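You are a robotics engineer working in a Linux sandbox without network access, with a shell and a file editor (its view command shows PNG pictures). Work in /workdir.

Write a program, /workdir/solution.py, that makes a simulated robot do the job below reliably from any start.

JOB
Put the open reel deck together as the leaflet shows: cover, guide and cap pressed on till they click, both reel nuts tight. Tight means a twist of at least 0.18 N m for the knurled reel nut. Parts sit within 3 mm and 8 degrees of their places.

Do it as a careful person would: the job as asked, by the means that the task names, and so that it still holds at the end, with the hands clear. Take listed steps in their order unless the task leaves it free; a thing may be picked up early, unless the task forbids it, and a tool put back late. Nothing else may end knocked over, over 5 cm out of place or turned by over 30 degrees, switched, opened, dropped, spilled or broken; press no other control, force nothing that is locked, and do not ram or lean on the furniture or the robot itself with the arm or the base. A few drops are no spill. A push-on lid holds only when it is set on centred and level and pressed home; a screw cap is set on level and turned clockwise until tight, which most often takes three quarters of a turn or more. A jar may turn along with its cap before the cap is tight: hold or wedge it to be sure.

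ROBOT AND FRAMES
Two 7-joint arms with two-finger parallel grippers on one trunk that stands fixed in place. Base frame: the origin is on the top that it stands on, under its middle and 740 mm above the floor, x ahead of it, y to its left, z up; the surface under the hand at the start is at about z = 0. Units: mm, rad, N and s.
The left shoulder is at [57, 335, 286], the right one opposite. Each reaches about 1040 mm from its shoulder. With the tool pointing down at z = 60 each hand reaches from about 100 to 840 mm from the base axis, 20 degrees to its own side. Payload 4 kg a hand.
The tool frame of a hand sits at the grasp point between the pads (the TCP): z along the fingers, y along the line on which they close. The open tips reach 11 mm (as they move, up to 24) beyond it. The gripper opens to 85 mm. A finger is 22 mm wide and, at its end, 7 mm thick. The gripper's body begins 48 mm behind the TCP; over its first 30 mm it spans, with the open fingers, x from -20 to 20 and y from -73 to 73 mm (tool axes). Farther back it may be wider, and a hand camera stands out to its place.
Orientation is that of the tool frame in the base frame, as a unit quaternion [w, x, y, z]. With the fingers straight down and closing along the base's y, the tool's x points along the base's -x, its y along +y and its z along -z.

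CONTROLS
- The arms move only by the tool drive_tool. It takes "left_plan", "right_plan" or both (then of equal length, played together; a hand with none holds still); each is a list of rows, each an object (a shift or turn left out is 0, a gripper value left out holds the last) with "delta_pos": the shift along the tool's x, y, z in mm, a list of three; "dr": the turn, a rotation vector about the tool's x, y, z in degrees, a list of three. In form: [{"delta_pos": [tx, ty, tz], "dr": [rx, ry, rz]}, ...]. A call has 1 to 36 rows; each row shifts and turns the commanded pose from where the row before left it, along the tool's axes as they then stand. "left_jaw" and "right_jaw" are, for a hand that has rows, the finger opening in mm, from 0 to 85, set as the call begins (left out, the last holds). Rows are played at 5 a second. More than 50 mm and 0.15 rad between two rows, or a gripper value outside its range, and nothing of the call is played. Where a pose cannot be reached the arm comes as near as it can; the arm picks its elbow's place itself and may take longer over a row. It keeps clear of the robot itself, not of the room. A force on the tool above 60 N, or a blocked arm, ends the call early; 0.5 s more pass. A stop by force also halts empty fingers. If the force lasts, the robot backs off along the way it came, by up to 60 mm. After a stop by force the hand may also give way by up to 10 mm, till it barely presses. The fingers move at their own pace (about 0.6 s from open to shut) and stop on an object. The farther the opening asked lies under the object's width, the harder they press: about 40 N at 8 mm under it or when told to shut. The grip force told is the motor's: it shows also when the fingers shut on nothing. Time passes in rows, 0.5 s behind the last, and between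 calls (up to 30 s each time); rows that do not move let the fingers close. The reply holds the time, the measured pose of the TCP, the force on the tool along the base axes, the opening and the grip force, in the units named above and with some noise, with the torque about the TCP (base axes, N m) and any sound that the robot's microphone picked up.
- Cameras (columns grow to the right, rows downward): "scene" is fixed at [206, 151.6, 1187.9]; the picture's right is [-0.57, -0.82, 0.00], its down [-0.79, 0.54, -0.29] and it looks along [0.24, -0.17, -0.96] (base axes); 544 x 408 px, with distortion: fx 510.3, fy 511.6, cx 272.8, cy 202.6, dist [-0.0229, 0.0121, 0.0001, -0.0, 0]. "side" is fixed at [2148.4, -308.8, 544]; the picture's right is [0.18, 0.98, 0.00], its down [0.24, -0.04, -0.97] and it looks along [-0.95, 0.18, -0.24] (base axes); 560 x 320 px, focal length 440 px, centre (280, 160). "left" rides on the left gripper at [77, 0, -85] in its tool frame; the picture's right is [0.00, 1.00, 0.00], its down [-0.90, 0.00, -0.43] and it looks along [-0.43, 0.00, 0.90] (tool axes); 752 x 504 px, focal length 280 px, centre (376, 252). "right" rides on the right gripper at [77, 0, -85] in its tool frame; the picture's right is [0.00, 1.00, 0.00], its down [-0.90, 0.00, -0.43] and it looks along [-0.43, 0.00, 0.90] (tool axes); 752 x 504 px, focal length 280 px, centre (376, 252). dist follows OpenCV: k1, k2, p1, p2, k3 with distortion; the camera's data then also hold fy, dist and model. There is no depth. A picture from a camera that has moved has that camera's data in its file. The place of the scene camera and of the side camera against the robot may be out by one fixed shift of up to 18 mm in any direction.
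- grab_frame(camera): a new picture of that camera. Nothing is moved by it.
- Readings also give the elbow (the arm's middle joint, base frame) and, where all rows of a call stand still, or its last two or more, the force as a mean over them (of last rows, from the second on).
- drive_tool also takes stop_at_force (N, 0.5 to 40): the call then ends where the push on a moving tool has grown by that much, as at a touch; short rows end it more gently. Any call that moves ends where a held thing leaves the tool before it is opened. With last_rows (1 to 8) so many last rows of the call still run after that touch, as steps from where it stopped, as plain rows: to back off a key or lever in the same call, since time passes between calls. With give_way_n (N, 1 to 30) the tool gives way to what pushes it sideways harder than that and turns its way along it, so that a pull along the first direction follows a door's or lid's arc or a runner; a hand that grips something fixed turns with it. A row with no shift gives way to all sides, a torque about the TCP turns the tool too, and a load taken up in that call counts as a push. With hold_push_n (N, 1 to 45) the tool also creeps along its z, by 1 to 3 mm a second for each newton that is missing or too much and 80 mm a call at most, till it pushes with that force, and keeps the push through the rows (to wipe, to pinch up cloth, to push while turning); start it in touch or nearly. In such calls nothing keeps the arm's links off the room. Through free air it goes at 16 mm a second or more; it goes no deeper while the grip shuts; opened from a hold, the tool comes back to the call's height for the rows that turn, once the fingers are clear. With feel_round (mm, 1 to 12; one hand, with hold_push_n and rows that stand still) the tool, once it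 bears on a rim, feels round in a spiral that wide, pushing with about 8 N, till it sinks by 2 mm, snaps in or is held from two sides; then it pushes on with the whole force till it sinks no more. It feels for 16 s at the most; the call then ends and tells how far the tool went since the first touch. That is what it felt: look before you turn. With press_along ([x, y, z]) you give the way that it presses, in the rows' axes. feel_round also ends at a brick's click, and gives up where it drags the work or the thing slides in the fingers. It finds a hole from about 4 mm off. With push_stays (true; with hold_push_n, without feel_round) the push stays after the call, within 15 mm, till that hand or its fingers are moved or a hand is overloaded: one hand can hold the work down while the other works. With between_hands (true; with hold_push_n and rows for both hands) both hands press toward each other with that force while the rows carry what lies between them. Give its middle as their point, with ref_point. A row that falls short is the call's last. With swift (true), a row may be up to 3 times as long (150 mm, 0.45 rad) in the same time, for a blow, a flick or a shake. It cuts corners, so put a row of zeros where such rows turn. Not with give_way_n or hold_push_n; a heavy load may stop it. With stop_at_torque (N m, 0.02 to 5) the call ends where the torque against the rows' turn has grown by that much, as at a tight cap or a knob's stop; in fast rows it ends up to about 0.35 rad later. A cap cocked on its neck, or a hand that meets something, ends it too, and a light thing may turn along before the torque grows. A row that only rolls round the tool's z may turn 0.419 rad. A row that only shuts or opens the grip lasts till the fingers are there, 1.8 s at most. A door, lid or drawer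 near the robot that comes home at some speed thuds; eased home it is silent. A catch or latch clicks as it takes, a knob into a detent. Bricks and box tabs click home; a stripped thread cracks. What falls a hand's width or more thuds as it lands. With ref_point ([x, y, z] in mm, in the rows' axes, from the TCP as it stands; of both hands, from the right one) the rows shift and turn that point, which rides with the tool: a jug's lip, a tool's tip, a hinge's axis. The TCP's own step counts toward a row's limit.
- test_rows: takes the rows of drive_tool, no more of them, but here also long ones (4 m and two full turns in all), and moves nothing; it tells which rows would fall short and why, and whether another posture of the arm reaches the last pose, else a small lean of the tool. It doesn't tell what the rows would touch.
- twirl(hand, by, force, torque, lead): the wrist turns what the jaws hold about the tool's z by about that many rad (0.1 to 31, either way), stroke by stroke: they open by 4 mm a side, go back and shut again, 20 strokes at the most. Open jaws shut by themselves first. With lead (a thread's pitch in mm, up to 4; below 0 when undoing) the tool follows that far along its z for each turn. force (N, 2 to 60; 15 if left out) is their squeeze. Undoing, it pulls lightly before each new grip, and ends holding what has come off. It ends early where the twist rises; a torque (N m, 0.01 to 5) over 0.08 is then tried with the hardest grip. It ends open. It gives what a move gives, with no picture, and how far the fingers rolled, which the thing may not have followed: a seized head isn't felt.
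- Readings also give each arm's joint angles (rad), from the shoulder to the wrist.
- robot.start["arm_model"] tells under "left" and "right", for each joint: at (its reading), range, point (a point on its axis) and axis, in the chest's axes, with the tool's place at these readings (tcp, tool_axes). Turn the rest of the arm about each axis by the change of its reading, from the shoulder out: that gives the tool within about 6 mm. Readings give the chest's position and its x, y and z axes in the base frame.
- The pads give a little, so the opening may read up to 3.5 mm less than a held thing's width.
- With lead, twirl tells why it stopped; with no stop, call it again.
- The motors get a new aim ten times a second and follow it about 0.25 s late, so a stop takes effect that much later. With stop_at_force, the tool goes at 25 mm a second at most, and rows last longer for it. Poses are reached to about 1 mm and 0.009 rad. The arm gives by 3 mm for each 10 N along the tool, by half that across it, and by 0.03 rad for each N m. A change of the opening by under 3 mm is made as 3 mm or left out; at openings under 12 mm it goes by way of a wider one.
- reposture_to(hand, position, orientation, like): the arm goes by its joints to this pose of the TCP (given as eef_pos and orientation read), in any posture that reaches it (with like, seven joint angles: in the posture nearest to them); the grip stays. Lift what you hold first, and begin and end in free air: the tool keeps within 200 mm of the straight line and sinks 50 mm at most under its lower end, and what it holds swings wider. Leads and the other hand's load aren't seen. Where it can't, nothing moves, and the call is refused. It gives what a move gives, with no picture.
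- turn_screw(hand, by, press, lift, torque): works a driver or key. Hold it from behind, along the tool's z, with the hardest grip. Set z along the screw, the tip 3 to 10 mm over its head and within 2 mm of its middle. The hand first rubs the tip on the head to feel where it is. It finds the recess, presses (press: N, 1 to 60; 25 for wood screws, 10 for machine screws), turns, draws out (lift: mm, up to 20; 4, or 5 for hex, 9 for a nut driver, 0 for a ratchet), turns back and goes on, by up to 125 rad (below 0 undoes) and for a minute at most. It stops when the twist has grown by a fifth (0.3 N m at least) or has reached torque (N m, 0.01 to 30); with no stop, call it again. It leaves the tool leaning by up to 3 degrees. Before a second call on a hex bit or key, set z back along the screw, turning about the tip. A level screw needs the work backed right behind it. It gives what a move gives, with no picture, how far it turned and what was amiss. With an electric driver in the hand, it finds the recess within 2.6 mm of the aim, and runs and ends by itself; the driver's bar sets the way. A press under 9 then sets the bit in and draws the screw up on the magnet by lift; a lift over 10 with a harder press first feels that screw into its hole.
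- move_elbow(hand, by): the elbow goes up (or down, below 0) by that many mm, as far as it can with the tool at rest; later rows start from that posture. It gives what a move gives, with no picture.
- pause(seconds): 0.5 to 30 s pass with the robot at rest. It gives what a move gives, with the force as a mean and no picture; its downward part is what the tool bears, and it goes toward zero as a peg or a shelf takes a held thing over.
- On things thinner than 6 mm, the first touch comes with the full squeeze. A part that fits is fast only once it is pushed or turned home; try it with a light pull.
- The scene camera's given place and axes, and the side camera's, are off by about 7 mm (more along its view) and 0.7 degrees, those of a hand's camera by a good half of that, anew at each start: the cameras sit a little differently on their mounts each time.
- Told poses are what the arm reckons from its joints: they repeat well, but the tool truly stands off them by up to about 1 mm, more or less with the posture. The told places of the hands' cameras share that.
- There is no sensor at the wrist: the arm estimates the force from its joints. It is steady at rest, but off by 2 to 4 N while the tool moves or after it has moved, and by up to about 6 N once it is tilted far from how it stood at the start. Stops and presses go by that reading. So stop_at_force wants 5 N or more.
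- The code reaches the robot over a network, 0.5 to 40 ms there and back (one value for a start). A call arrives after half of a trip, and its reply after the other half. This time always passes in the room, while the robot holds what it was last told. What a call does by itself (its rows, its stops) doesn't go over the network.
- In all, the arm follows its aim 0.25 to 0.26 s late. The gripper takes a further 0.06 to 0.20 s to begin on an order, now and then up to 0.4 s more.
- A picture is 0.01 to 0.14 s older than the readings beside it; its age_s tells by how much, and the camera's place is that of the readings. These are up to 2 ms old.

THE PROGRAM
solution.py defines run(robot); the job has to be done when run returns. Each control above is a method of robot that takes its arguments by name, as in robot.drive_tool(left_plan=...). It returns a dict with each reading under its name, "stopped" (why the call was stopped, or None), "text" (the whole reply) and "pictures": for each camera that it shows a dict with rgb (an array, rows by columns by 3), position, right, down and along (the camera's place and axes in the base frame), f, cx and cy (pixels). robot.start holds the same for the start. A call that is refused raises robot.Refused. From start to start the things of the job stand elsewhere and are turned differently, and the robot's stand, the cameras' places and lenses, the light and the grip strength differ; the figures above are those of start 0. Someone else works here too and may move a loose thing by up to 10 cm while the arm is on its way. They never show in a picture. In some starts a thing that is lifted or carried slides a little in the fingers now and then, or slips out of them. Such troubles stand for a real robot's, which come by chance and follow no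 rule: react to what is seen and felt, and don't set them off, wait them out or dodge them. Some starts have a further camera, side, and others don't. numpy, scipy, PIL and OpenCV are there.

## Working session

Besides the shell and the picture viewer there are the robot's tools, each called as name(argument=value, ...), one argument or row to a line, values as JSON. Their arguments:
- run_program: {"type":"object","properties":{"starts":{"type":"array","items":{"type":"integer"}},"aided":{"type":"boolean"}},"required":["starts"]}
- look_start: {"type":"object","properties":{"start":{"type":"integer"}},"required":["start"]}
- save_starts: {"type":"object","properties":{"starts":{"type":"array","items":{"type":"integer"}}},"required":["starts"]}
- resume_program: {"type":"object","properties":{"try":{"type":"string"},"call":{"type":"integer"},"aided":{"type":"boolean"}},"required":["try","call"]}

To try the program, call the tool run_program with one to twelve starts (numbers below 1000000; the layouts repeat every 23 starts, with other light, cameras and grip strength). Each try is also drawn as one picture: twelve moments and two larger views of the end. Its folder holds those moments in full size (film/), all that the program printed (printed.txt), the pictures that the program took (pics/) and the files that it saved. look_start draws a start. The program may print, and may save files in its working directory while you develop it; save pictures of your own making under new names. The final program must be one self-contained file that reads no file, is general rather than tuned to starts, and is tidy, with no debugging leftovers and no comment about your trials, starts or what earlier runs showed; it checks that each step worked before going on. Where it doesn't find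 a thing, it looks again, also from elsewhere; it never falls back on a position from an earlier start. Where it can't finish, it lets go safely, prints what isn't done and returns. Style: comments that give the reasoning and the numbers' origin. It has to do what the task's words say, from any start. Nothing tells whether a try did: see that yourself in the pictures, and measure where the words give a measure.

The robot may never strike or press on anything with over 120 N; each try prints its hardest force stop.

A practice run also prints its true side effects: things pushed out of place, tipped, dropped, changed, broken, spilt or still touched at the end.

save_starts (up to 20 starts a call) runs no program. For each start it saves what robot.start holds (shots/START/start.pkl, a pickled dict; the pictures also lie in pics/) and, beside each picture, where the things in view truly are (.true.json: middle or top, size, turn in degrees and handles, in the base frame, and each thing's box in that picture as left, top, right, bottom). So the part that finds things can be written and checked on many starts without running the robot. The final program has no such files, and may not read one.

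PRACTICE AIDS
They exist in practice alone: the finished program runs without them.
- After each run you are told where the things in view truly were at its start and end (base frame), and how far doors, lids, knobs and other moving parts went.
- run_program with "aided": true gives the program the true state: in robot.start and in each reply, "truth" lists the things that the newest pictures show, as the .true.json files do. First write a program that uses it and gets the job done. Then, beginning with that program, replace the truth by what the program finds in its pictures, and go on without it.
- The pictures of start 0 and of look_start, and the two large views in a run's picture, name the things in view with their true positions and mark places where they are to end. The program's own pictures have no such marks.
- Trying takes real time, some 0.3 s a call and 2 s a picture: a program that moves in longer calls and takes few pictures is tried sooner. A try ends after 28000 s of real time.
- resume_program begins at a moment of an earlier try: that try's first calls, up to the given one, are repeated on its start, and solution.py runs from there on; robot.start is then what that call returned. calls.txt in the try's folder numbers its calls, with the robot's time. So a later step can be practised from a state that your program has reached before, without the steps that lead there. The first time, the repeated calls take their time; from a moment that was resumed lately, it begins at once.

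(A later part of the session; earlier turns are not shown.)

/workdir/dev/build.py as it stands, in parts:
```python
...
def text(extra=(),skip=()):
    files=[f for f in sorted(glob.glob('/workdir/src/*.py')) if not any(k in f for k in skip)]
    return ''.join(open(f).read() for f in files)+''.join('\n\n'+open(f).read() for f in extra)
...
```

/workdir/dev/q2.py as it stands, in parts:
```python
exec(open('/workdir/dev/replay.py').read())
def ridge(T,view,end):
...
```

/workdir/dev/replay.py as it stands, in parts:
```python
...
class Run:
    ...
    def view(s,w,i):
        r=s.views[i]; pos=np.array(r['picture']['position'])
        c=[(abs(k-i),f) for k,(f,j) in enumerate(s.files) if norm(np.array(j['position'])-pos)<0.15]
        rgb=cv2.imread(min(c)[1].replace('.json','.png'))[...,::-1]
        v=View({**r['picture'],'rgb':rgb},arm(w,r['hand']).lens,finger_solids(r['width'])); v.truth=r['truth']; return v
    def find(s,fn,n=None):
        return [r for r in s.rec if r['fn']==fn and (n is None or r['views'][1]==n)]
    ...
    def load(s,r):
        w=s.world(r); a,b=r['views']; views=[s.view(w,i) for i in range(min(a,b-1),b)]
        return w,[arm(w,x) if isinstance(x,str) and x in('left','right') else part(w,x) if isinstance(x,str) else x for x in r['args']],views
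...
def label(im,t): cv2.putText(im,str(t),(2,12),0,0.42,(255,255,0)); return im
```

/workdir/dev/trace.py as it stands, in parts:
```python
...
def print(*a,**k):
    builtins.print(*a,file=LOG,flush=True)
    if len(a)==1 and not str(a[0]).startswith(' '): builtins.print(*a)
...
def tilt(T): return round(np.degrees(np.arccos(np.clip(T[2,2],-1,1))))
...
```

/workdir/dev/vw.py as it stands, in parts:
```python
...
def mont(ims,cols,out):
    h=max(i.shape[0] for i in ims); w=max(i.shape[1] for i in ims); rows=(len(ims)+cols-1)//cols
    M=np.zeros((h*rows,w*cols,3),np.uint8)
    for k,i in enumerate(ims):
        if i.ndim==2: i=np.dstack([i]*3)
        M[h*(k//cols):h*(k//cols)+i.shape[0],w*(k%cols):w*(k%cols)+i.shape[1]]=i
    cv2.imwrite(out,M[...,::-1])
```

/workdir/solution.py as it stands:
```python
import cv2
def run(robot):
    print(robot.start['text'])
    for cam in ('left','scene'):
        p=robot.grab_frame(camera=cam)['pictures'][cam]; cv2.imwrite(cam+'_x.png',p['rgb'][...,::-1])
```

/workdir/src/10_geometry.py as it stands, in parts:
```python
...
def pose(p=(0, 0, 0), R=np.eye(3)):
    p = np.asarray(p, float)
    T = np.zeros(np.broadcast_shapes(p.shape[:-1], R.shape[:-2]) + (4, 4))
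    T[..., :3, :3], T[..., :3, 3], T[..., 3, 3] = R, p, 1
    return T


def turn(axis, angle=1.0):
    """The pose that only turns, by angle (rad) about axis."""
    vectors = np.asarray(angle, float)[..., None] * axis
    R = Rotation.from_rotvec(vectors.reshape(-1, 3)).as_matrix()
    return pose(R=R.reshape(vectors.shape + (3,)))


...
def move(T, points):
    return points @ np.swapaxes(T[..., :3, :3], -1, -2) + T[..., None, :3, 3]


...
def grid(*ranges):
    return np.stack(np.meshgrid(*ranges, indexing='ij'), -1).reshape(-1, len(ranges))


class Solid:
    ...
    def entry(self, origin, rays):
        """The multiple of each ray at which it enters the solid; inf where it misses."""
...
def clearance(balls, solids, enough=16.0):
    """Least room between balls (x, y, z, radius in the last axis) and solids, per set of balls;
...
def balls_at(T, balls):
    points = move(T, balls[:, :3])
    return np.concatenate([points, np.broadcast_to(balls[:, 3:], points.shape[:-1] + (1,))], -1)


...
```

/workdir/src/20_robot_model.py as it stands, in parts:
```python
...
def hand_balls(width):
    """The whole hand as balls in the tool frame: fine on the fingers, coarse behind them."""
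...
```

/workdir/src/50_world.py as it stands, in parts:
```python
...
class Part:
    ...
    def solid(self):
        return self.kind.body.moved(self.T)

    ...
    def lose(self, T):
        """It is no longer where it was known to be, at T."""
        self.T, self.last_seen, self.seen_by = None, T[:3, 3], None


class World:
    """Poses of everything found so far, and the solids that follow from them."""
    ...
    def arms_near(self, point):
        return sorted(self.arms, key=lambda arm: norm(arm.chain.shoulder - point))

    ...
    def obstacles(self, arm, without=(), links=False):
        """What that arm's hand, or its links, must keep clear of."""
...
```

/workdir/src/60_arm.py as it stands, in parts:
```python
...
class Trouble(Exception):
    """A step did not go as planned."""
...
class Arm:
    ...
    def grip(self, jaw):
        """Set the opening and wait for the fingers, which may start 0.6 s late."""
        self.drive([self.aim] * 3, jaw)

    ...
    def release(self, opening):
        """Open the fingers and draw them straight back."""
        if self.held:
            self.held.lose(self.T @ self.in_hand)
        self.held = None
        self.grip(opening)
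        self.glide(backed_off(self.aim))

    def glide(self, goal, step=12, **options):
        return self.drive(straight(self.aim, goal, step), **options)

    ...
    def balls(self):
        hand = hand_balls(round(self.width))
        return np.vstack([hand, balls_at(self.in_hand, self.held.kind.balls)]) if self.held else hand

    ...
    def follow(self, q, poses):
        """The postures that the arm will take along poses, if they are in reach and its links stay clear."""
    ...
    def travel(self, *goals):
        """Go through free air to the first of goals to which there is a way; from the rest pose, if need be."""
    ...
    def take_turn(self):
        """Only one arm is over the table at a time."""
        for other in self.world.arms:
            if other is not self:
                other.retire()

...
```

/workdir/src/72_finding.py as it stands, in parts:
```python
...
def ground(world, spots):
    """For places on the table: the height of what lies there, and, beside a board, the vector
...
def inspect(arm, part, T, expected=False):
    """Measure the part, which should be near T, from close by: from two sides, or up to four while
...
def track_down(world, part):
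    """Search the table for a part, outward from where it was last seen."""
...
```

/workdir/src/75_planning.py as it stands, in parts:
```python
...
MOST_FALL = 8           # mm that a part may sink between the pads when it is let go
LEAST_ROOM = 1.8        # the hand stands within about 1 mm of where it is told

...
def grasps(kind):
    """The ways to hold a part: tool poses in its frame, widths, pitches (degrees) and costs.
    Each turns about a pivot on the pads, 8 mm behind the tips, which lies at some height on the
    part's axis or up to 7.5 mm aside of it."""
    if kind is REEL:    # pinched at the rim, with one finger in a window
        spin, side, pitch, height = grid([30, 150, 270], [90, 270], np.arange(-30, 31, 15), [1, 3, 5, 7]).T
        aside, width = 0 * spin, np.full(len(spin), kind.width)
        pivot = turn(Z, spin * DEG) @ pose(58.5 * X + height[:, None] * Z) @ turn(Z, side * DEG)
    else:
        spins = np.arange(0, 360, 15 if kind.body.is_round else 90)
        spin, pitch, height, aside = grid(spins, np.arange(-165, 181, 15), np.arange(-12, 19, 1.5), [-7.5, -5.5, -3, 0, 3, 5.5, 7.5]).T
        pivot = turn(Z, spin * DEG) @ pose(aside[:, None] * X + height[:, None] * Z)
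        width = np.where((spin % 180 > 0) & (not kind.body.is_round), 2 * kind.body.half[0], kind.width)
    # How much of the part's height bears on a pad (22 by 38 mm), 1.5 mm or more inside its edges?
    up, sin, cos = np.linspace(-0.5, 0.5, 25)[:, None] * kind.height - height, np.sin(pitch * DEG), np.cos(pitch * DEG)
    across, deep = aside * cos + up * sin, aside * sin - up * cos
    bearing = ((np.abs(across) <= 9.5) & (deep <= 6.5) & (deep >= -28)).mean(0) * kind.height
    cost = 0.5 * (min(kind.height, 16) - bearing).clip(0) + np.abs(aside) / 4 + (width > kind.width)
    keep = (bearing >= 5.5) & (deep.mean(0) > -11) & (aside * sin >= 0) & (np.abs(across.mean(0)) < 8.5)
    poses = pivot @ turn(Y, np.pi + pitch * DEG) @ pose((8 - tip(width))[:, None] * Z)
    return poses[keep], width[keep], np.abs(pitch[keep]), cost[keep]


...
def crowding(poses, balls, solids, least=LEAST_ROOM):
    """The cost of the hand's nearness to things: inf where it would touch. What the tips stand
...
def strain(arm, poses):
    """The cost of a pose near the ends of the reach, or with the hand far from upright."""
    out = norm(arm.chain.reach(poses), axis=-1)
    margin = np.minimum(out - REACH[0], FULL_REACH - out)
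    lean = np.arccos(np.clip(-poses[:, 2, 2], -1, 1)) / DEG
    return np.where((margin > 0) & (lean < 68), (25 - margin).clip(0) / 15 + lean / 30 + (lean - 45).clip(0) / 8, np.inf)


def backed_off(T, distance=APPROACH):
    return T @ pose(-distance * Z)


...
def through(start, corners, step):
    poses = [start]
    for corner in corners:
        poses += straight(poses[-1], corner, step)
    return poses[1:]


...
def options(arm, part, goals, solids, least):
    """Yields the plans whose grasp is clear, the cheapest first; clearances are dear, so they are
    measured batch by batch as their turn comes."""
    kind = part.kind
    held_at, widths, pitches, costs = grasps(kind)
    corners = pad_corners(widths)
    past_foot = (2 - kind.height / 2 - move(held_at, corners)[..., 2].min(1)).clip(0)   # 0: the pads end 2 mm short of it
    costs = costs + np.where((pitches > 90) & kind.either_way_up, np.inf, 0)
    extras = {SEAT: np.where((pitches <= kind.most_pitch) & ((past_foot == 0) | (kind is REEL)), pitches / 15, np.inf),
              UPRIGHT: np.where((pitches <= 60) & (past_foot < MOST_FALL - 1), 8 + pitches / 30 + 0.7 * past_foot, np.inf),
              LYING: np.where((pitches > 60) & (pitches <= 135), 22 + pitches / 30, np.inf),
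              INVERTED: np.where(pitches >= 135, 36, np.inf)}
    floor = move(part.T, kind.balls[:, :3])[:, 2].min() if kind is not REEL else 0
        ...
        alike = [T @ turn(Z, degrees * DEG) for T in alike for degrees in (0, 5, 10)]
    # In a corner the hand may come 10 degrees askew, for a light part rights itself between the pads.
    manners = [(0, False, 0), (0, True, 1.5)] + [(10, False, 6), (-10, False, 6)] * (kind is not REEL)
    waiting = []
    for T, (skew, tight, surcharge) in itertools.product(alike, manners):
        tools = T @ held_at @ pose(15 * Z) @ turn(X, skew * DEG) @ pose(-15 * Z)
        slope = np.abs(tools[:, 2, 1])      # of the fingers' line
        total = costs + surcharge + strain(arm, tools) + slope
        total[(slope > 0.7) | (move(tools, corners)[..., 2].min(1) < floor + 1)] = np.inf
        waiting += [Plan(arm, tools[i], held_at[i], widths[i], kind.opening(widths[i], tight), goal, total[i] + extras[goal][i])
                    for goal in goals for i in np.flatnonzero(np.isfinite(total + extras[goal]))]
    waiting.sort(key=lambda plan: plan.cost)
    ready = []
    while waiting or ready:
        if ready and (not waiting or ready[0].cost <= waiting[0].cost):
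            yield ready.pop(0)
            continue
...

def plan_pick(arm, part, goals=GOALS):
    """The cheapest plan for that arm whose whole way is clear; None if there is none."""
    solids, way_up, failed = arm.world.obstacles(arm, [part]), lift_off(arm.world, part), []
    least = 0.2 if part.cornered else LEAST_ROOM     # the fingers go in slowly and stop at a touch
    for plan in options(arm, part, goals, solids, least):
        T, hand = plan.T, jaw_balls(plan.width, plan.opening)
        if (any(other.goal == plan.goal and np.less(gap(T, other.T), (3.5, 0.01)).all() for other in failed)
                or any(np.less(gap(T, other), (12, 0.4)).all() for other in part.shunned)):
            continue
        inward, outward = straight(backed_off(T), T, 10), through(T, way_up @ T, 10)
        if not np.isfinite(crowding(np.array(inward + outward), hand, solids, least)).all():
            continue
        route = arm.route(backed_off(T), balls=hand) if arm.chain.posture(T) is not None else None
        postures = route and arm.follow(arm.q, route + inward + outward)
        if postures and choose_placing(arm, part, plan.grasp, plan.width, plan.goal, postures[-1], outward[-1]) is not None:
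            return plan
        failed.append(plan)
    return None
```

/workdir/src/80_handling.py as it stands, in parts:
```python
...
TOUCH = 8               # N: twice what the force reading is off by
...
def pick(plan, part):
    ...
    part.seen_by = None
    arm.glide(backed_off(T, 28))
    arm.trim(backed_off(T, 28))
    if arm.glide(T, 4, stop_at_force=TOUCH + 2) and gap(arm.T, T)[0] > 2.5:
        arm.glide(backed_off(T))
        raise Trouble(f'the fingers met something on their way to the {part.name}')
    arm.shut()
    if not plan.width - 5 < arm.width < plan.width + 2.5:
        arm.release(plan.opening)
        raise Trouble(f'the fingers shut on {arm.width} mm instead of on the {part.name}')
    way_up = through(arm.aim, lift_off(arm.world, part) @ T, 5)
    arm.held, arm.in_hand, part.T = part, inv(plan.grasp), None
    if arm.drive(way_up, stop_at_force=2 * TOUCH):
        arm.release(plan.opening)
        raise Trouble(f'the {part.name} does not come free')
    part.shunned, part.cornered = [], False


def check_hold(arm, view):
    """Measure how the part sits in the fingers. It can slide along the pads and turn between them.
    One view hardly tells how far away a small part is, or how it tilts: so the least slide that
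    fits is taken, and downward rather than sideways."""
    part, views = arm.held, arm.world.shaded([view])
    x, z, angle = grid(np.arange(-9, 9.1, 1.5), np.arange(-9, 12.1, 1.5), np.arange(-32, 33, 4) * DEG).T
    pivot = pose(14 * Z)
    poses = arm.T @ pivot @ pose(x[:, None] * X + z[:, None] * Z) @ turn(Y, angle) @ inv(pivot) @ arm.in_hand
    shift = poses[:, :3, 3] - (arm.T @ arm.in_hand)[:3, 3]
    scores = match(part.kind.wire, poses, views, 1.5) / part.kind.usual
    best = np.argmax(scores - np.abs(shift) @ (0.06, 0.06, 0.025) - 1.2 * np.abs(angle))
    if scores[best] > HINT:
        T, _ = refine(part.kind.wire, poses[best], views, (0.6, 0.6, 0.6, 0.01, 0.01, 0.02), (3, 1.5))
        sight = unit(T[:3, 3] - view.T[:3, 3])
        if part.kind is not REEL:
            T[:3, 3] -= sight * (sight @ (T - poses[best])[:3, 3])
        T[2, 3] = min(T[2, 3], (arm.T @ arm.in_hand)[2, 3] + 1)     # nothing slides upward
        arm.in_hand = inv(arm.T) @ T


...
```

resume_program(
  try="019_start42",
  call=201,
  aided=true,
)

```text
start 42: the program ran to its end; ended at 487 s after 2 calls; force stops 0; side effects: td table0 is still touched; picture: runs/021_start42/film.png
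truly, at the start (base frame, mm): open reel deck middle [511.0, 12.0, 53.0], turned 47.0 degrees; reel platter middle [152.0, -124.0, 16.0], turned 99.0 degrees; silver tape reel middle [229.0, -129.0, 50.0], turned 24.0 degrees; reel platter middle [760.0, 262.0, 16.0], turned 170.0 degrees; empty red reel middle [654.0, 279.0, 50.0], turned 65.0 degrees; rubber pinch roller middle [825.0, 323.0, 7.0], turned -73.0 degrees; knurled reel nut middle [286.0, -307.0, 18.0], turned -71.0 degrees; knurled reel nut middle [689.0, 141.0, 18.0], turned 146.0 degrees; roller cap middle [333.0, -107.0, 16.0], turned 5.0 degrees; brass tape guide middle [325.0, -341.0, 18.0], turned 0.0 degrees; head cover middle [907.0, 241.0, 12.0], turned 116.0 degrees; reel deck leaflet middle [251.0, 241.0, 133.0], turned 39.0 degrees; reel board middle [280.0, -183.0, 27.0], turned 44.0 degrees
truly, at the end (base frame, mm): open reel deck middle [511.0, 12.0, 53.0], turned 47.0 degrees; reel platter middle [154.0, -145.0, 16.0], turned 91.0 degrees; silver tape reel middle [229.0, -129.0, 50.0], turned 24.0 degrees; reel platter middle [760.0, 262.0, 16.0], turned 170.0 degrees; empty red reel middle [654.0, 279.0, 50.0], turned 65.0 degrees; rubber pinch roller middle [613.0, 24.0, 77.0], turned -99.0 degrees; knurled reel nut middle [286.0, -307.0, 18.0], turned -71.0 degrees; knurled reel nut middle [689.0, 141.0, 18.0], turned 146.0 degrees; roller cap middle [612.0, 24.0, 91.0], turned -20.0 degrees; brass tape guide middle [496.0, -90.0, 79.0], turned 30.0 degrees; head cover middle [551.0, -25.0, 80.0], turned -133.0 degrees; red synth plug middle [53.0, -202.0, 7.0], turned 45.0 degrees; reel board middle [280.0, -183.0, 27.0], turned 44.0 degrees; red synth plug middle [35.0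, -220.0, 7.0], turned 45.0 degrees; yellow synth plug middle [20.0, -234.0, 7.0], turned 45.0 degrees; red synth lead middle [-39.0, -129.0, 2.0]
time: 486.5
left_eef_pos: [420.8, 497.8, 371.0]
left_orientation: [-0.001, 0.976, 0.216, 0.0]
left_ft_force: [0.6, 0.1, -0.2]
left_mean force: [0.66, 0.11, -0.19]
left_ft_torque: [-0.03, 0.04, 0.14]
left_width: 42.4
left_grip_force: 0.0
left_joint angles: [-0.585, 0.209, -0.188, 1.421, 0.04, 1.517, -0.037]
left_elbow: [128.9, 382.0, 697.9]
right_eef_pos: [144.9, -119.7, 46.8]
right_orientation: [0.088, 0.991, 0.099, 0.008]
right_ft_force: [2.2, -1.8, 6.5]
right_mean force: [1.04, 0.21, 15.72]
right_ft_torque: [0.4, 0.44, -0.16]
right_width: 0.0
right_grip_force: 32.2
right_joint angles: [1.25, 0.494, -0.052, 2.407, 0.262, 0.412, -1.347]
right_elbow: [128.1, -143.1, 655.9]
right joints allow a turn about the tool's z of: [2.967, -5.585]
chest position: [0.0, 0.2, 285.9]
chest axes: [[1.0, 0.0, 0.0], [0.0, 1.0, 0.0], [0.0, 0.0, 1.0]]
stopped in row 1 (right hand): the held thing left the tool; the commanded pose is now the measured one
```

```bash
cd /workdir && cat > dev/q1.py <<'E'
exec(open('/workdir/dev/replay.py').read())
R=Run('019_start42'); r=R.find('plan_pick',50)[0]; w,a,views=R.load(r); p=a[1]
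pl=plan_pick(a[0],p); print(pl.cost,pl.T,pl.grasp,p.T)
ims=[label(R.view(w,i).rgb.copy(),i+1) for i in (49,50)]
ims+=[cv2.imread('runs/021_start42/'+f)[...,::-1] for f in ('scene_x.png',)]
mont(ims,3,'v/a.png')
print(R.view(w,50).truth and [t for t in R.view(w,50).truth if 'platter' in t['name']])
E
python3 dev/q1.py; ls runs/021_start42
```

```text
13.001448421253869 [[   0.98    0.19    0.03  144.57]
 [   0.19   -0.97   -0.17 -122.09]
 [   0.      0.17   -0.98   36.7 ]
 [   0.      0.      0.      1.  ]] [[ 0.97  0.26 -0.   -7.24]
 [ 0.26 -0.97 -0.   -1.94]
 [-0.    0.   -1.   20.22]
 [ 0.    0.    0.    1.  ]] [[   1.      0.07   -0.    152.43]
 [  -0.07    1.     -0.   -123.2 ]
 [   0.      0.      1.     16.71]
 [   0.      0.      0.      1.  ]]
[{'name': 'reel platter', 'centre': [152.0, -124.0, 16.0], 'size': [52.0, 52.0, 14.0], 'yaw': 99.0, 'tilt': 0, 'foot_top_z': [9.0, 23.0]}, {'name': 'reel platter', 'centre': [760.0, 262.0, 16.0], 'size': [52.0, 52.0, 14.0], 'yaw': 170.0, 'tilt': 0, 'foot_top_z': [9.0, 23.0]}]
calls.txt
film
film.png
left_x.png
pics
printed.txt
scene_x.png
solution.py
```

View /workdir/v/a.png

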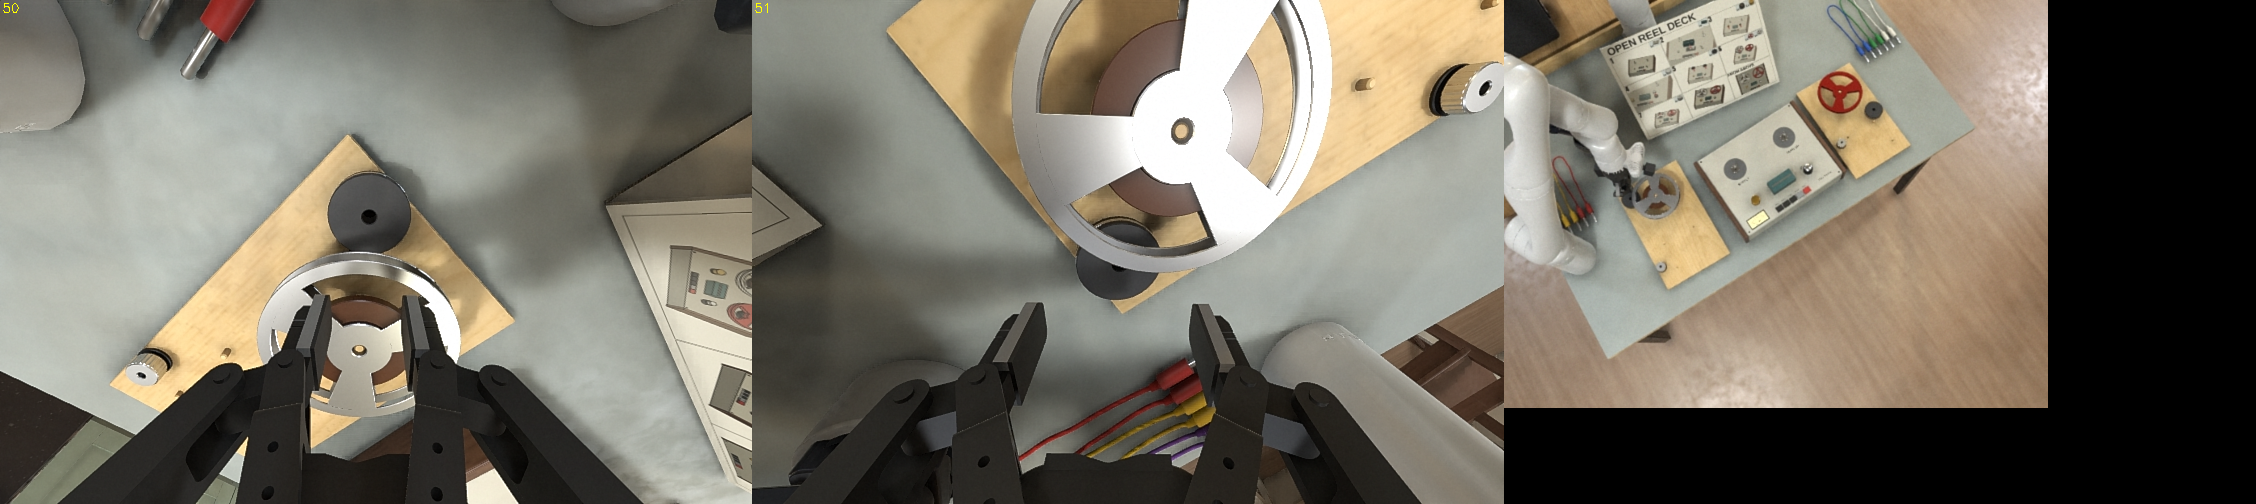

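```bash
cd /workdir && python3 - <<'E'
def sub(f,a,b):
    s=open(f).read(); assert s.count(a)==1,(f,a,s.count(a)); open(f,'w').write(s.replace(a,b))
f='src/75_planning.py'
sub(f,'''tool poses in its frame, widths, pitches (degrees) and costs.
    Each turns about a pivot on the pads, 8 mm behind the tips, which lies at some height on the
    part's axis or up to 7.5 mm aside of it."""''','''tool poses in its frame, widths, pitches (degrees), how much of
    its height bears on the pads, and costs. Each turns about a pivot on the pads, 8 mm behind the
    tips, which lies at some height on the part's axis or up to 7.5 mm aside of it."""''')
sub(f,"keep = (bearing >= 5.5) &","keep = (bearing >= LEAST_BEARING) &")
sub(f,"np.abs(pitch[keep]), cost[keep]","np.abs(pitch[keep]), bearing[keep], cost[keep]")
sub(f,"held_at, widths, pitches, costs = grasps(kind)","held_at, widths, pitches, bearings, costs = grasps(kind)")
sub(f,"LEAST_ROOM = 1.8 ","LEAST_BEARING = 5.5     # mm of a part's height that have to lie between the pads\nLEAST_ROOM = 1.8 ")
sub(f,"""        total[(slope > 0.7) |""","""        total[bearings - widths / 2 * np.sin(abs(skew) * DEG) < LEAST_BEARING] = np.inf     # one pad stands higher
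        total[(slope > 0.7) |""")
s=open(f).read()
s+='''

def plan_drag(arm, part):
    """How the shut tips can press on the part's top and draw it to where it has more room and is
    nearer at hand: the hand's pose on it and the shift; None if they can't."""
    world, centre, foot = arm.world, part.T[:3, 3], move(part.T, part.kind.balls[:, :3])[:, 2].min()
    solids, hand = world.obstacles(arm, [part]), hand_balls(0)
    length, heading = grid([35, 70], np.arange(0, 360, 20) * DEG).T
    shifts = length[:, None] * turn(Z, heading)[:, :3, 0]
    ways = pose(np.linspace(0, 1, 12)[:, None, None] * shifts + 2 * Z)
    room = clearance(balls_at(ways @ part.T, part.kind.balls), [s for s in solids if s.high[2] > foot + 3], 35)
    cost = (35 - room[-1]) / 5 + length / 40 + (norm(centre + shifts - arm.chain.shoulder, axis=1) - 800).clip(0) / 15
    scrapes, falls = room.min(0) < min(0, room[0, 0]) - 0.5, ground(world, centre + shifts)[0] < foot - BOARD - 3
    cost[scrapes | falls] = np.inf
    # A leaning hand bears on the lower edge of its tips, 11 mm from their middle.
    top = centre + (100 - part.solid().entry(centre + 100 * Z, -Z)) * Z
    azimuth, lean = grid(np.arange(0, 360, 20) * DEG, np.arange(-60, 61, 15) * DEG).T
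    edges = -11 * np.sign(lean)[:, None] * X + tip(0) * Z
    poses = pose(top) @ turn(Z, azimuth) @ turn(Y, np.pi + lean) @ pose(-edges)
    for i in np.argsort(cost)[:np.isfinite(cost).sum()]:
        total = sum(strain(arm, shift @ poses) + crowding(shift @ poses, hand, solids) for shift in ways[[0, 5, -1], i])
        for T in poses[np.argsort(total)[:np.isfinite(total).sum()][:6]]:
            over, end = pose(15 * Z) @ T, pose(shifts[i]) @ T
            route = arm.route(over, balls=hand)
            if route and arm.follow(arm.q, route + through(over, [T, end, backed_off(end)], 15)):
                return T, shifts[i]
    return None
'''
open(f,'w').write(s)
f='src/80_handling.py'
sub(f,'''def check_hold(''','''def drag(arm, part, T, shift):
    """Draw the part along under the shut tips, whose pads grip better than the table does."""
    arm.grip(0)
    arm.travel(pose(15 * Z) @ T)
    arm.glide(pose(-3 * Z) @ T, 3, stop_at_force=TOUCH)
    arm.glide(pose(shift) @ arm.aim, 4, hold_push_n=TOUCH, press_along=(-arm.aim[2, :3]).tolist())
    arm.glide(backed_off(arm.aim))
    part.lose(pose(shift) @ part.T)


def check_hold(''')
sub(f,'''        arm.release(plan.opening)
        raise Trouble(f'the fingers shut on {arm.width} mm instead of on the {part.name}')''','''        arm.release(plan.opening)
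        raise Trouble(f'the fingers did not shut properly on the {part.name}')''')
E
cat > dev/mkresume.py <<'E'
"""mkresume.py run fn n body.py : a program that starts from a recorded world state"""
import sys,pickle,base64,zlib; sys.path.insert(0,'/workdir/dev'); import build
name,fn,n,body=sys.argv[1:5]
D=pickle.load(open(f'/workdir/runs/{name}/trace.pkl','rb'))
rec=[r for r in D['rec'] if r['fn']==fn and r['views'][1]==int(n)][0]
blob=base64.b64encode(zlib.compress(pickle.dumps((rec['state'],{k:D['start'][k] for k in ('arm_model','chest position','chest axes')})))).decode()
out=build.text(['/workdir/dev/trace.py'])+f'''
import base64,zlib
STATE,START=pickle.loads(zlib.decompress(base64.b64decode({blob!r})))
def restore(robot):
    st=STATE; w=World(); w.deck,w.leaflet,w.boards=st['deck'],st['leaflet'],list(st['boards'])
    for p,(T,f,l,sh) in zip(w.parts,st['parts']): p.T,p.fitted,p.last_seen,p.shunned=T,f,l,sh
    for k in START: robot.start.setdefault(k,START[k])
    w.arms=[Arm(robot,h,w) for h in ('right','left')]
    for a,d in zip(w.arms,st['arms']): a.lens.mount,a.lens.gains,a.deck=d['mount'],d['gains'],d['deck']
    return w
def part(w,name): return [p for p in w.parts if p.name==name][0]
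'''+open(body).read()+'''
_run=body
'''
compile(out,'s','exec'); open('/workdir/solution.py','w').write(out)
E
cat > dev/b_drag.py <<'E'
def body(robot):
    w=restore(robot); R,L=w.arms
    for name in ('head cover','head cover','take-up platter','pinch roller','take-up nut','tape guide','roller cap','supply nut'):
        p=part(w,name); arm=w.arms_near(p.T[:3,3])[0]
        try:
            arm.take_turn(); inspect(arm,p,p.T); before=p.T
            t=time.process_time(); way=plan_drag(arm,p)
            if way is None: print(f'{name}: no drag'); continue
            print(f'{name}: lean {180-tilt(way[0])} shift {way[1]} cpu {time.process_time()-t:.1f}')
            drag(arm,p,*way); track_down(w,p)
            print(f'{name}: moved {p.T[:3,3]-before[:3,3]} tilt {tilt(before)}->{tilt(p.T)}')
            if name=='head cover': plan_pick(arm,p)
        except (Trouble,GiveUp) as e: print(f'{e}')
E
python3 dev/mkresume.py 019_start40 plan_pick 35 dev/b_drag.py; grep -n "" runs/019_start40/calls.txt | awk '$2>290 && $2<300'
```

```text
88:88 290.5 s drive_tool
89:89 290.5 s grab_frame
90:90 295.6 s drive_tool
91:91 295.6 s grab_frame
```

resume_program(
  try="019_start40",
  call=91,
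  aided=true,
)

```text
start 40: the program ran to its end; ended at 807 s after 193 calls; force stops 0; side effects: none; picture: runs/022_start40/film.png
truly, at the start (base frame, mm): open reel deck middle [508.0, 12.0, 53.0], turned 41.0 degrees; reel platter middle [312.0, -120.0, 16.0], turned -99.0 degrees; silver tape reel middle [231.0, -129.0, 50.0], turned 18.0 degrees; reel platter middle [824.0, 365.0, 7.0], turned 34.0 degrees; empty red reel middle [654.0, 279.0, 50.0], turned 65.0 degrees; rubber pinch roller middle [725.0, 336.0, 16.0], turned 30.0 degrees; knurled reel nut middle [364.0, -240.0, 18.0], turned 62.0 degrees; knurled reel nut middle [688.0, 131.0, 18.0], turned 166.0 degrees; roller cap middle [160.0, -92.0, 16.0], turned -74.0 degrees; brass tape guide middle [442.0, -250.0, 18.0], turned 58.0 degrees; head cover middle [900.0, 190.0, 17.0], turned -141.0 degrees; reel board middle [277.0, -188.0, 27.0], turned 38.0 degrees; blue synth lead middle [624.0, 533.0, 2.0]; green synth lead middle [656.0, 566.0, 2.0]; white synth lead middle [689.0, 598.0, 2.0]
truly, at the end (base frame, mm): open reel deck middle [508.0, 12.0, 53.0], turned 41.0 degrees; reel platter middle [312.0, -120.0, 16.0], turned -99.0 degrees; silver tape reel middle [231.0, -129.0, 50.0], turned 18.0 degrees; reel platter middle [650.0, 369.0, 16.0], turned -42.0 degrees; empty red reel middle [654.0, 287.0, 56.0], turned 60.0 degrees; rubber pinch roller middle [751.0, 339.0, 13.0], turned 97.0 degrees; knurled reel nut middle [333.0, -251.0, 18.0], turned 62.0 degrees; knurled reel nut middle [706.0, 101.0, 18.0], turned 166.0 degrees; roller cap middle [134.0, -66.0, 7.0], turned -47.0 degrees; brass tape guide middle [468.0, -251.0, 12.0], turned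 92.0 degrees; head cover middle [868.0, 293.0, 12.0], turned -138.0 degrees; reel board middle [277.0, -188.0, 27.0], turned 38.0 degrees; red synth plug middle [53.0, -202.0, 7.0], turned 45.0 degrees; red synth plug middle [35.0, -220.0, 7.0], turned 45.0 degrees; yellow synth plug middle [20.0, -234.0, 7.0], turned 45.0 degrees; yellow synth plug middle [2.0, -252.0, 7.0], turned 45.0 degrees
head cover: lean 45 shift [-53.6  45.    0. ] cpu 0.1
head cover: moved [-65.8  45.2   0.8] tilt 0->0
head cover: lean 30 shift [-17.5  30.3   0. ] cpu 0.1
head cover: moved [-22.   27.   -0.1] tilt 0->0
take-up platter: lean 15 shift [-17.5  30.3   0. ] cpu 0.1
take-up platter: moved [-174.     3.8    8.9] tilt 0->0
pinch roller: lean 0 shift [35.  0.  0.] cpu 0.1
pinch roller: moved [26.8  2.8 -2.7] tilt 0->90
take-up nut: lean 0 shift [ 17.5 -30.3   0. ] cpu 0.1
take-up nut: moved [ 17.8 -29.6  -0.5] tilt 0->0
tape guide: lean 0 shift [35.  0.  0.] cpu 0.1
tape guide: moved [26.  -0.8 -4.8] tilt 0->90
roller cap: lean 15 shift [12.2 68.9  0. ] cpu 0.1
roller cap: moved [-25.3  29.1  -4.8] tilt 32->180
supply nut: lean 0 shift [-32.9 -12.    0. ] cpu 0.1
supply nut: moved [-31.1 -11.3  -0.3] tilt 0->0
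cpu 96 pics 70
```

```bash
cd /workdir && cat runs/022_start40/log.txt | cut -c1-200 | head -40; ls runs/022_start40/film; awk '$2>365 && $2<420' runs/022_start40/calls.txt
```

```text
  inspect l head cover True [1.13] n2 shift 1.2 tilt 0 hole -4.2 true-est [-0.6  0.4  0.7] tilt 0 t304 #2
head cover: lean 45 shift [-53.6  45.    0. ] cpu 0.1
  search head cover [902.  266.6] [0.94] true-est [-0.4 -0.   0.2] tilt 0 #4 cpu 10
  inspect l head cover True [1.07] n2 shift 0.6 tilt 0 hole -4.8 true-est [ 0.1  0.1 -0. ] tilt 0 t357 #6
head cover: moved [-65.8  45.2   0.8] tilt 0->0
head cover: left upright pitch 45 w 71/85 cost 12
  inspect l head cover True [1.03] n2 shift 0.6 tilt 0 hole -4.8 true-est [ 0.1  0.2 -0.6] tilt 0 t369 #8
head cover: lean 30 shift [-17.5  30.3   0. ] cpu 0.1
  search head cover [872.4 297.1] [0.94] true-est [ 0.  -0.7  0.1] tilt 0 #10 cpu 9
  inspect l head cover True [1.07] n2 shift 0.6 tilt 0 hole -3.6 true-est [ 0.  -0.8 -0.5] tilt 0 t407 #12
head cover: moved [-22.   27.   -0.1] tilt 0->0
head cover: left seat pitch 15 w 35/51 cost 9
  inspect l take-up platter True [1.09] n2 shift 0.5 tilt 0  true-est [ 0.4 -0.3 -0.4] tilt 0 t417 #14
take-up platter: lean 15 shift [-17.5  30.3   0. ] cpu 0.1
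  search take-up platter [806.1 395.6] [0.49, 0.39, 0.27] true-est [ 32.9  57.7 101.9] tilt 27 #16 cpu 2
  inspect l take-up platter False [0.1] n2 true-est [-37.1   3.7  56.9] tilt 28 t446 #18
  search take-up platter [826.4 332. ] [0.46, 0.34, 0.16] true-est [21.8 16.7 91.1] tilt 15 #20 cpu 2
  inspect l take-up platter False [0.12] n2 true-est [-37.2   3.7  57.1] tilt 28 t463 #22
  search take-up platter [706.9 466.6] [0.41, 0.28, 0.22] true-est [ 1.9 47.4 89.7] tilt 28 #24 cpu 3
  search take-up platter [961.  451.4] [0.25, 0.14, 0.13] true-est [ -1.4 -40.6  94.7] tilt 28 #26 cpu 2
  search take-up platter [841.5 586.1] [0.34, 0.28, 0.17] true-est [ 18.4  19.8 104.5] tilt 15 #28 cpu 1
  search take-up platter [691.7 212.5] [0.53, 0.5, 0.3] true-est [  6.8 -49.2 102.8] tilt 28 #30 cpu 3
  inspect l take-up platter False [0.09] n2 true-est [ 42.8 132.8 -12.2] tilt 0 t510 #32
  inspect l take-up platter False [0.1] n2 true-est [ 34.3 141.4 -48.3] tilt 0 t522 #34
  search take-up platter [572.2 347.2] [1.04, 0.42, 0.2] true-est [ 0.2 -0.2  0.7] tilt 0 #36 cpu 1
  inspect l take-up platter True [1.05] n2 shift 1.0 tilt 0  true-est [ 0.4 -0.  -0.3] tilt 0 t537 #38
take-up platter: moved [-174.     3.8    8.9] tilt 0->0
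  inspect l pinch roller True [1.06] n2 shift 0.4 tilt 0  true-est [ 0.3 -0.1 -0.2] tilt 0 t547 #40
pinch roller: lean 0 shift [35.  0.  0.] cpu 0.1
  search pinch roller [759.7 336.1] [0.73, 0.28, 0.27] true-est [-0.3 -0.1 -0. ] tilt 90 #42 cpu 2
  inspect l pinch roller True [0.78] n4 shift 0.6 tilt 90  true-est [-0.5  0.1 -0.5] tilt 90 t602 #46
pinch roller: moved [26.8  2.8 -2.7] tilt 0->90
  inspect l take-up nut True [1.0] n2 shift 0.6 tilt 0  true-est [ 0.1  0.2 -0.4] tilt 0 t622 #48
take-up nut: lean 0 shift [ 17.5 -30.3   0. ] cpu 0.1
  search take-up nut [705.4 100.5] [0.96, 0.2, 0.17] true-est [-0.2 -0.5  0.5] tilt 0 #50 cpu 3
  inspect l take-up nut True [0.99] n2 shift 0.7 tilt 0  true-est [ 0.3 -0.2  0.1] tilt 0 t658 #52
take-up nut: moved [ 17.8 -29.6  -0.5] tilt 0->0
  inspect r tape guide True [0.93] n2 shift 1.8 tilt 0 hole -1.3 true-est [-0.4 -0.2  1.2] tilt 0 t674 #54
tape guide: lean 0 shift [35.  0.  0.] cpu 0.1
  search tape guide [ 477.4 -249.8] [0.86] true-est [-0.6  0.2 -0.3] tilt 90 #56 cpu 1
00_201s.png
01_230s.png
02_268s.png
03_307s.png
04_351s.png
05_401s.png
06_472s.png
07_526s.png
08_588s.png
09_658s.png
10_737s.png
11_807s.png
113 368.7 s drive_tool
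114 368.7 s grab_frame
115 371.4 s drive_tool
116 375.1 s drive_tool
117 376.8 s drive_tool
118 379.2 s drive_tool
119 380.5 s drive_tool
120 383.3 s drive_tool
121 384.0 s drive_tool
122 384.0 s grab_frame
123 389.0 s drive_tool
124 389.1 s grab_frame
125 401.3 s drive_tool
126 401.3 s grab_frame
127 406.6 s drive_tool
128 406.6 s grab_frame
129 411.6 s drive_tool
130 411.6 s grab_frame
131 416.7 s drive_tool
132 416.7 s grab_frame
133 419.3 s drive_tool
```

View /workdir/runs/022_start40/film.png

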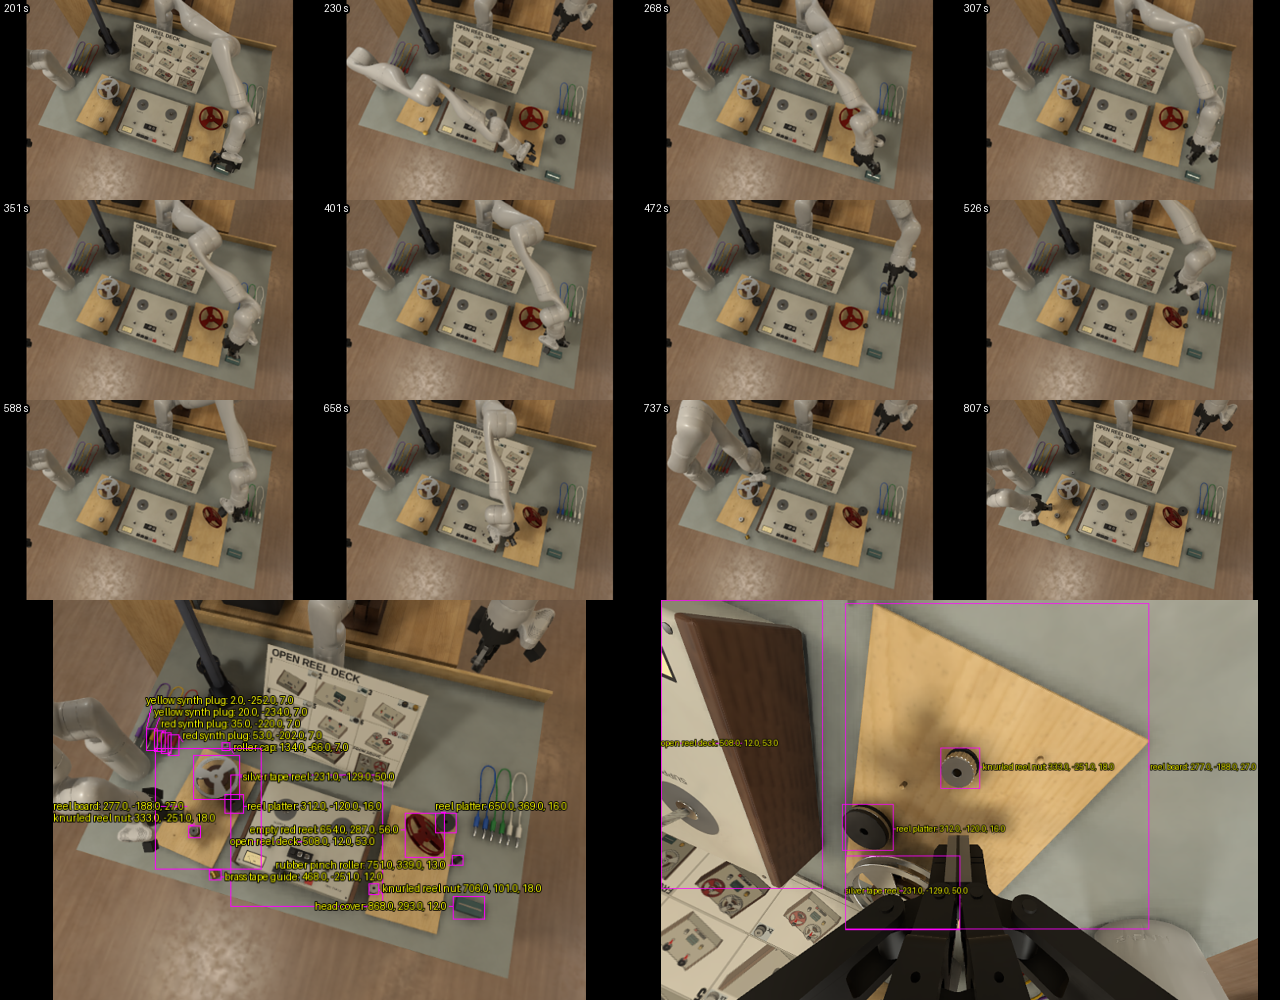

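```bash
cd /workdir && cat dev/d4.py; echo ----; cat dev/d5.py
```

```text
"""Monte Carlo: how often is a fallen part out of reach?"""
exec(open('/workdir/dev/replay.py').read())
import random
rng=np.random.default_rng(int(sys.argv[1])); N=int(sys.argv[2]); stat=collections.Counter(); bad=[]
runs=[Run(r) for r in sys.argv[3:]]
t0=time.time()
while sum(stat.values())<N:
    R=runs[rng.integers(len(runs))]; recs=R.find('plan_pick'); r=recs[rng.integers(len(recs))]
    w=R.world(r); a,p=arm(w,r['args'][0]),part(w,r['args'][1])
    c=p.T[:3,3]+rng.random()*((w.deck@p.seat.T)[:3,3]-p.T[:3,3])+rng.normal(size=3)*15
    S_=stances(p.kind,rng.random()<0.4); Rr=turn(Z,rng.random()*6.28)@S_[rng.integers(len(S_))]
    p.T=None; spots=c[None]*(1,1,0)
    sp,h,b=supports(w,p,spots); k=np.argmax(h)
    T=resting(p.kind,Rr,sp[k:k+1],h[k:k+1],b[k:k+1])[-1]
    solids=w.fixtures()+[o.solid() for o in w.known()]
    dense=as_balls(p.kind.body.skin(3))
    # slide out of penetration, as off a wall
    sh=disc(np.zeros(3),14,2); sh=sh[np.argsort(norm(sh,axis=1))]
    ok=np.flatnonzero(clearance(balls_at(pose(sh)@T,dense),solids,2)>-0.7)
    if not len(ok): continue
    p.T=pose(sh[ok[0]])@T; p.shunned=[]
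    res='none'
    for x in w.arms:
        x.aim=x.T=x.rest_pose(); x.q=x.chain.posture(x.T); x.held=None
    for p.cornered in (False,True):
        if any(plan_pick(x,p) for x in w.arms_near(p.T[:3,3])): res='tight' if p.cornered else 'ok'; break
    stat[res]+=1
    if res!='ok':
        L=inv(w.deck)@p.T; near=min(w.parts[6:8],key=lambda q:norm(q.T[:3,3]-p.T[:3,3]) if q is not p else 1e9)
        print(res,p.name,L[:3,3].round(),'axis',L[:3,2].round(1),'reel',round(norm((near.T-p.T)[:2,3])),'fitted'*bool(near.fitted),flush=True); bad.append((res,R.dir,R.rec.index(r) if 0 else [i for i,q in enumerate(R.rec) if q is r][0],p.T))
print(stat,round(time.time()-t0)); pickle.dump(bad,open(f'/tmp/bad{sys.argv[1]}.pkl','wb'))
----
exec(open('/workdir/dev/replay.py').read())
np.set_printoptions(precision=1)
bad=sum((pickle.load(open(f'/tmp/bad{i}.pkl','rb')) for i in (1,2)),[]); RR={}
for res,d,i,T in bad:
    if res!='none': continue
    R=RR.get(d) or RR.setdefault(d,Run(d.split('/')[-1])); r=R.rec[i]; w=R.world(r); p=part(w,r['args'][1]); p.T=T; p.shunned=[]; p.cornered=True
    for x in w.arms: x.aim=x.T=x.rest_pose(); x.q=x.chain.posture(x.T); x.held=None
    out=[]
    for x in w.arms:
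        solids=w.obstacles(x,[p]); o=list(itertools.islice(options(x,p,GOALS,solids,0.2),300)); up=lift_off(w,p)
        way=sum(np.isfinite(crowding(np.array(straight(backed_off(q.T),q.T,10)+through(q.T,up@q.T,10)),jaw_balls(q.width,q.opening),solids,0.2)).all() for q in o[:40])
        out.append((len(o),int(way)))
    reels=[q for q in w.parts[6:8] if not q.fitted and q is not p]; keep=[q.T for q in reels]
    for q in reels: q.T=None
    noreel=any(plan_pick(x,p) for x in w.arms)
    L=inv(w.deck)@T; print(d[-7:],p.name,L[:3,3].round(),L[:3,2],out,'OK without reels'*noreel)
```

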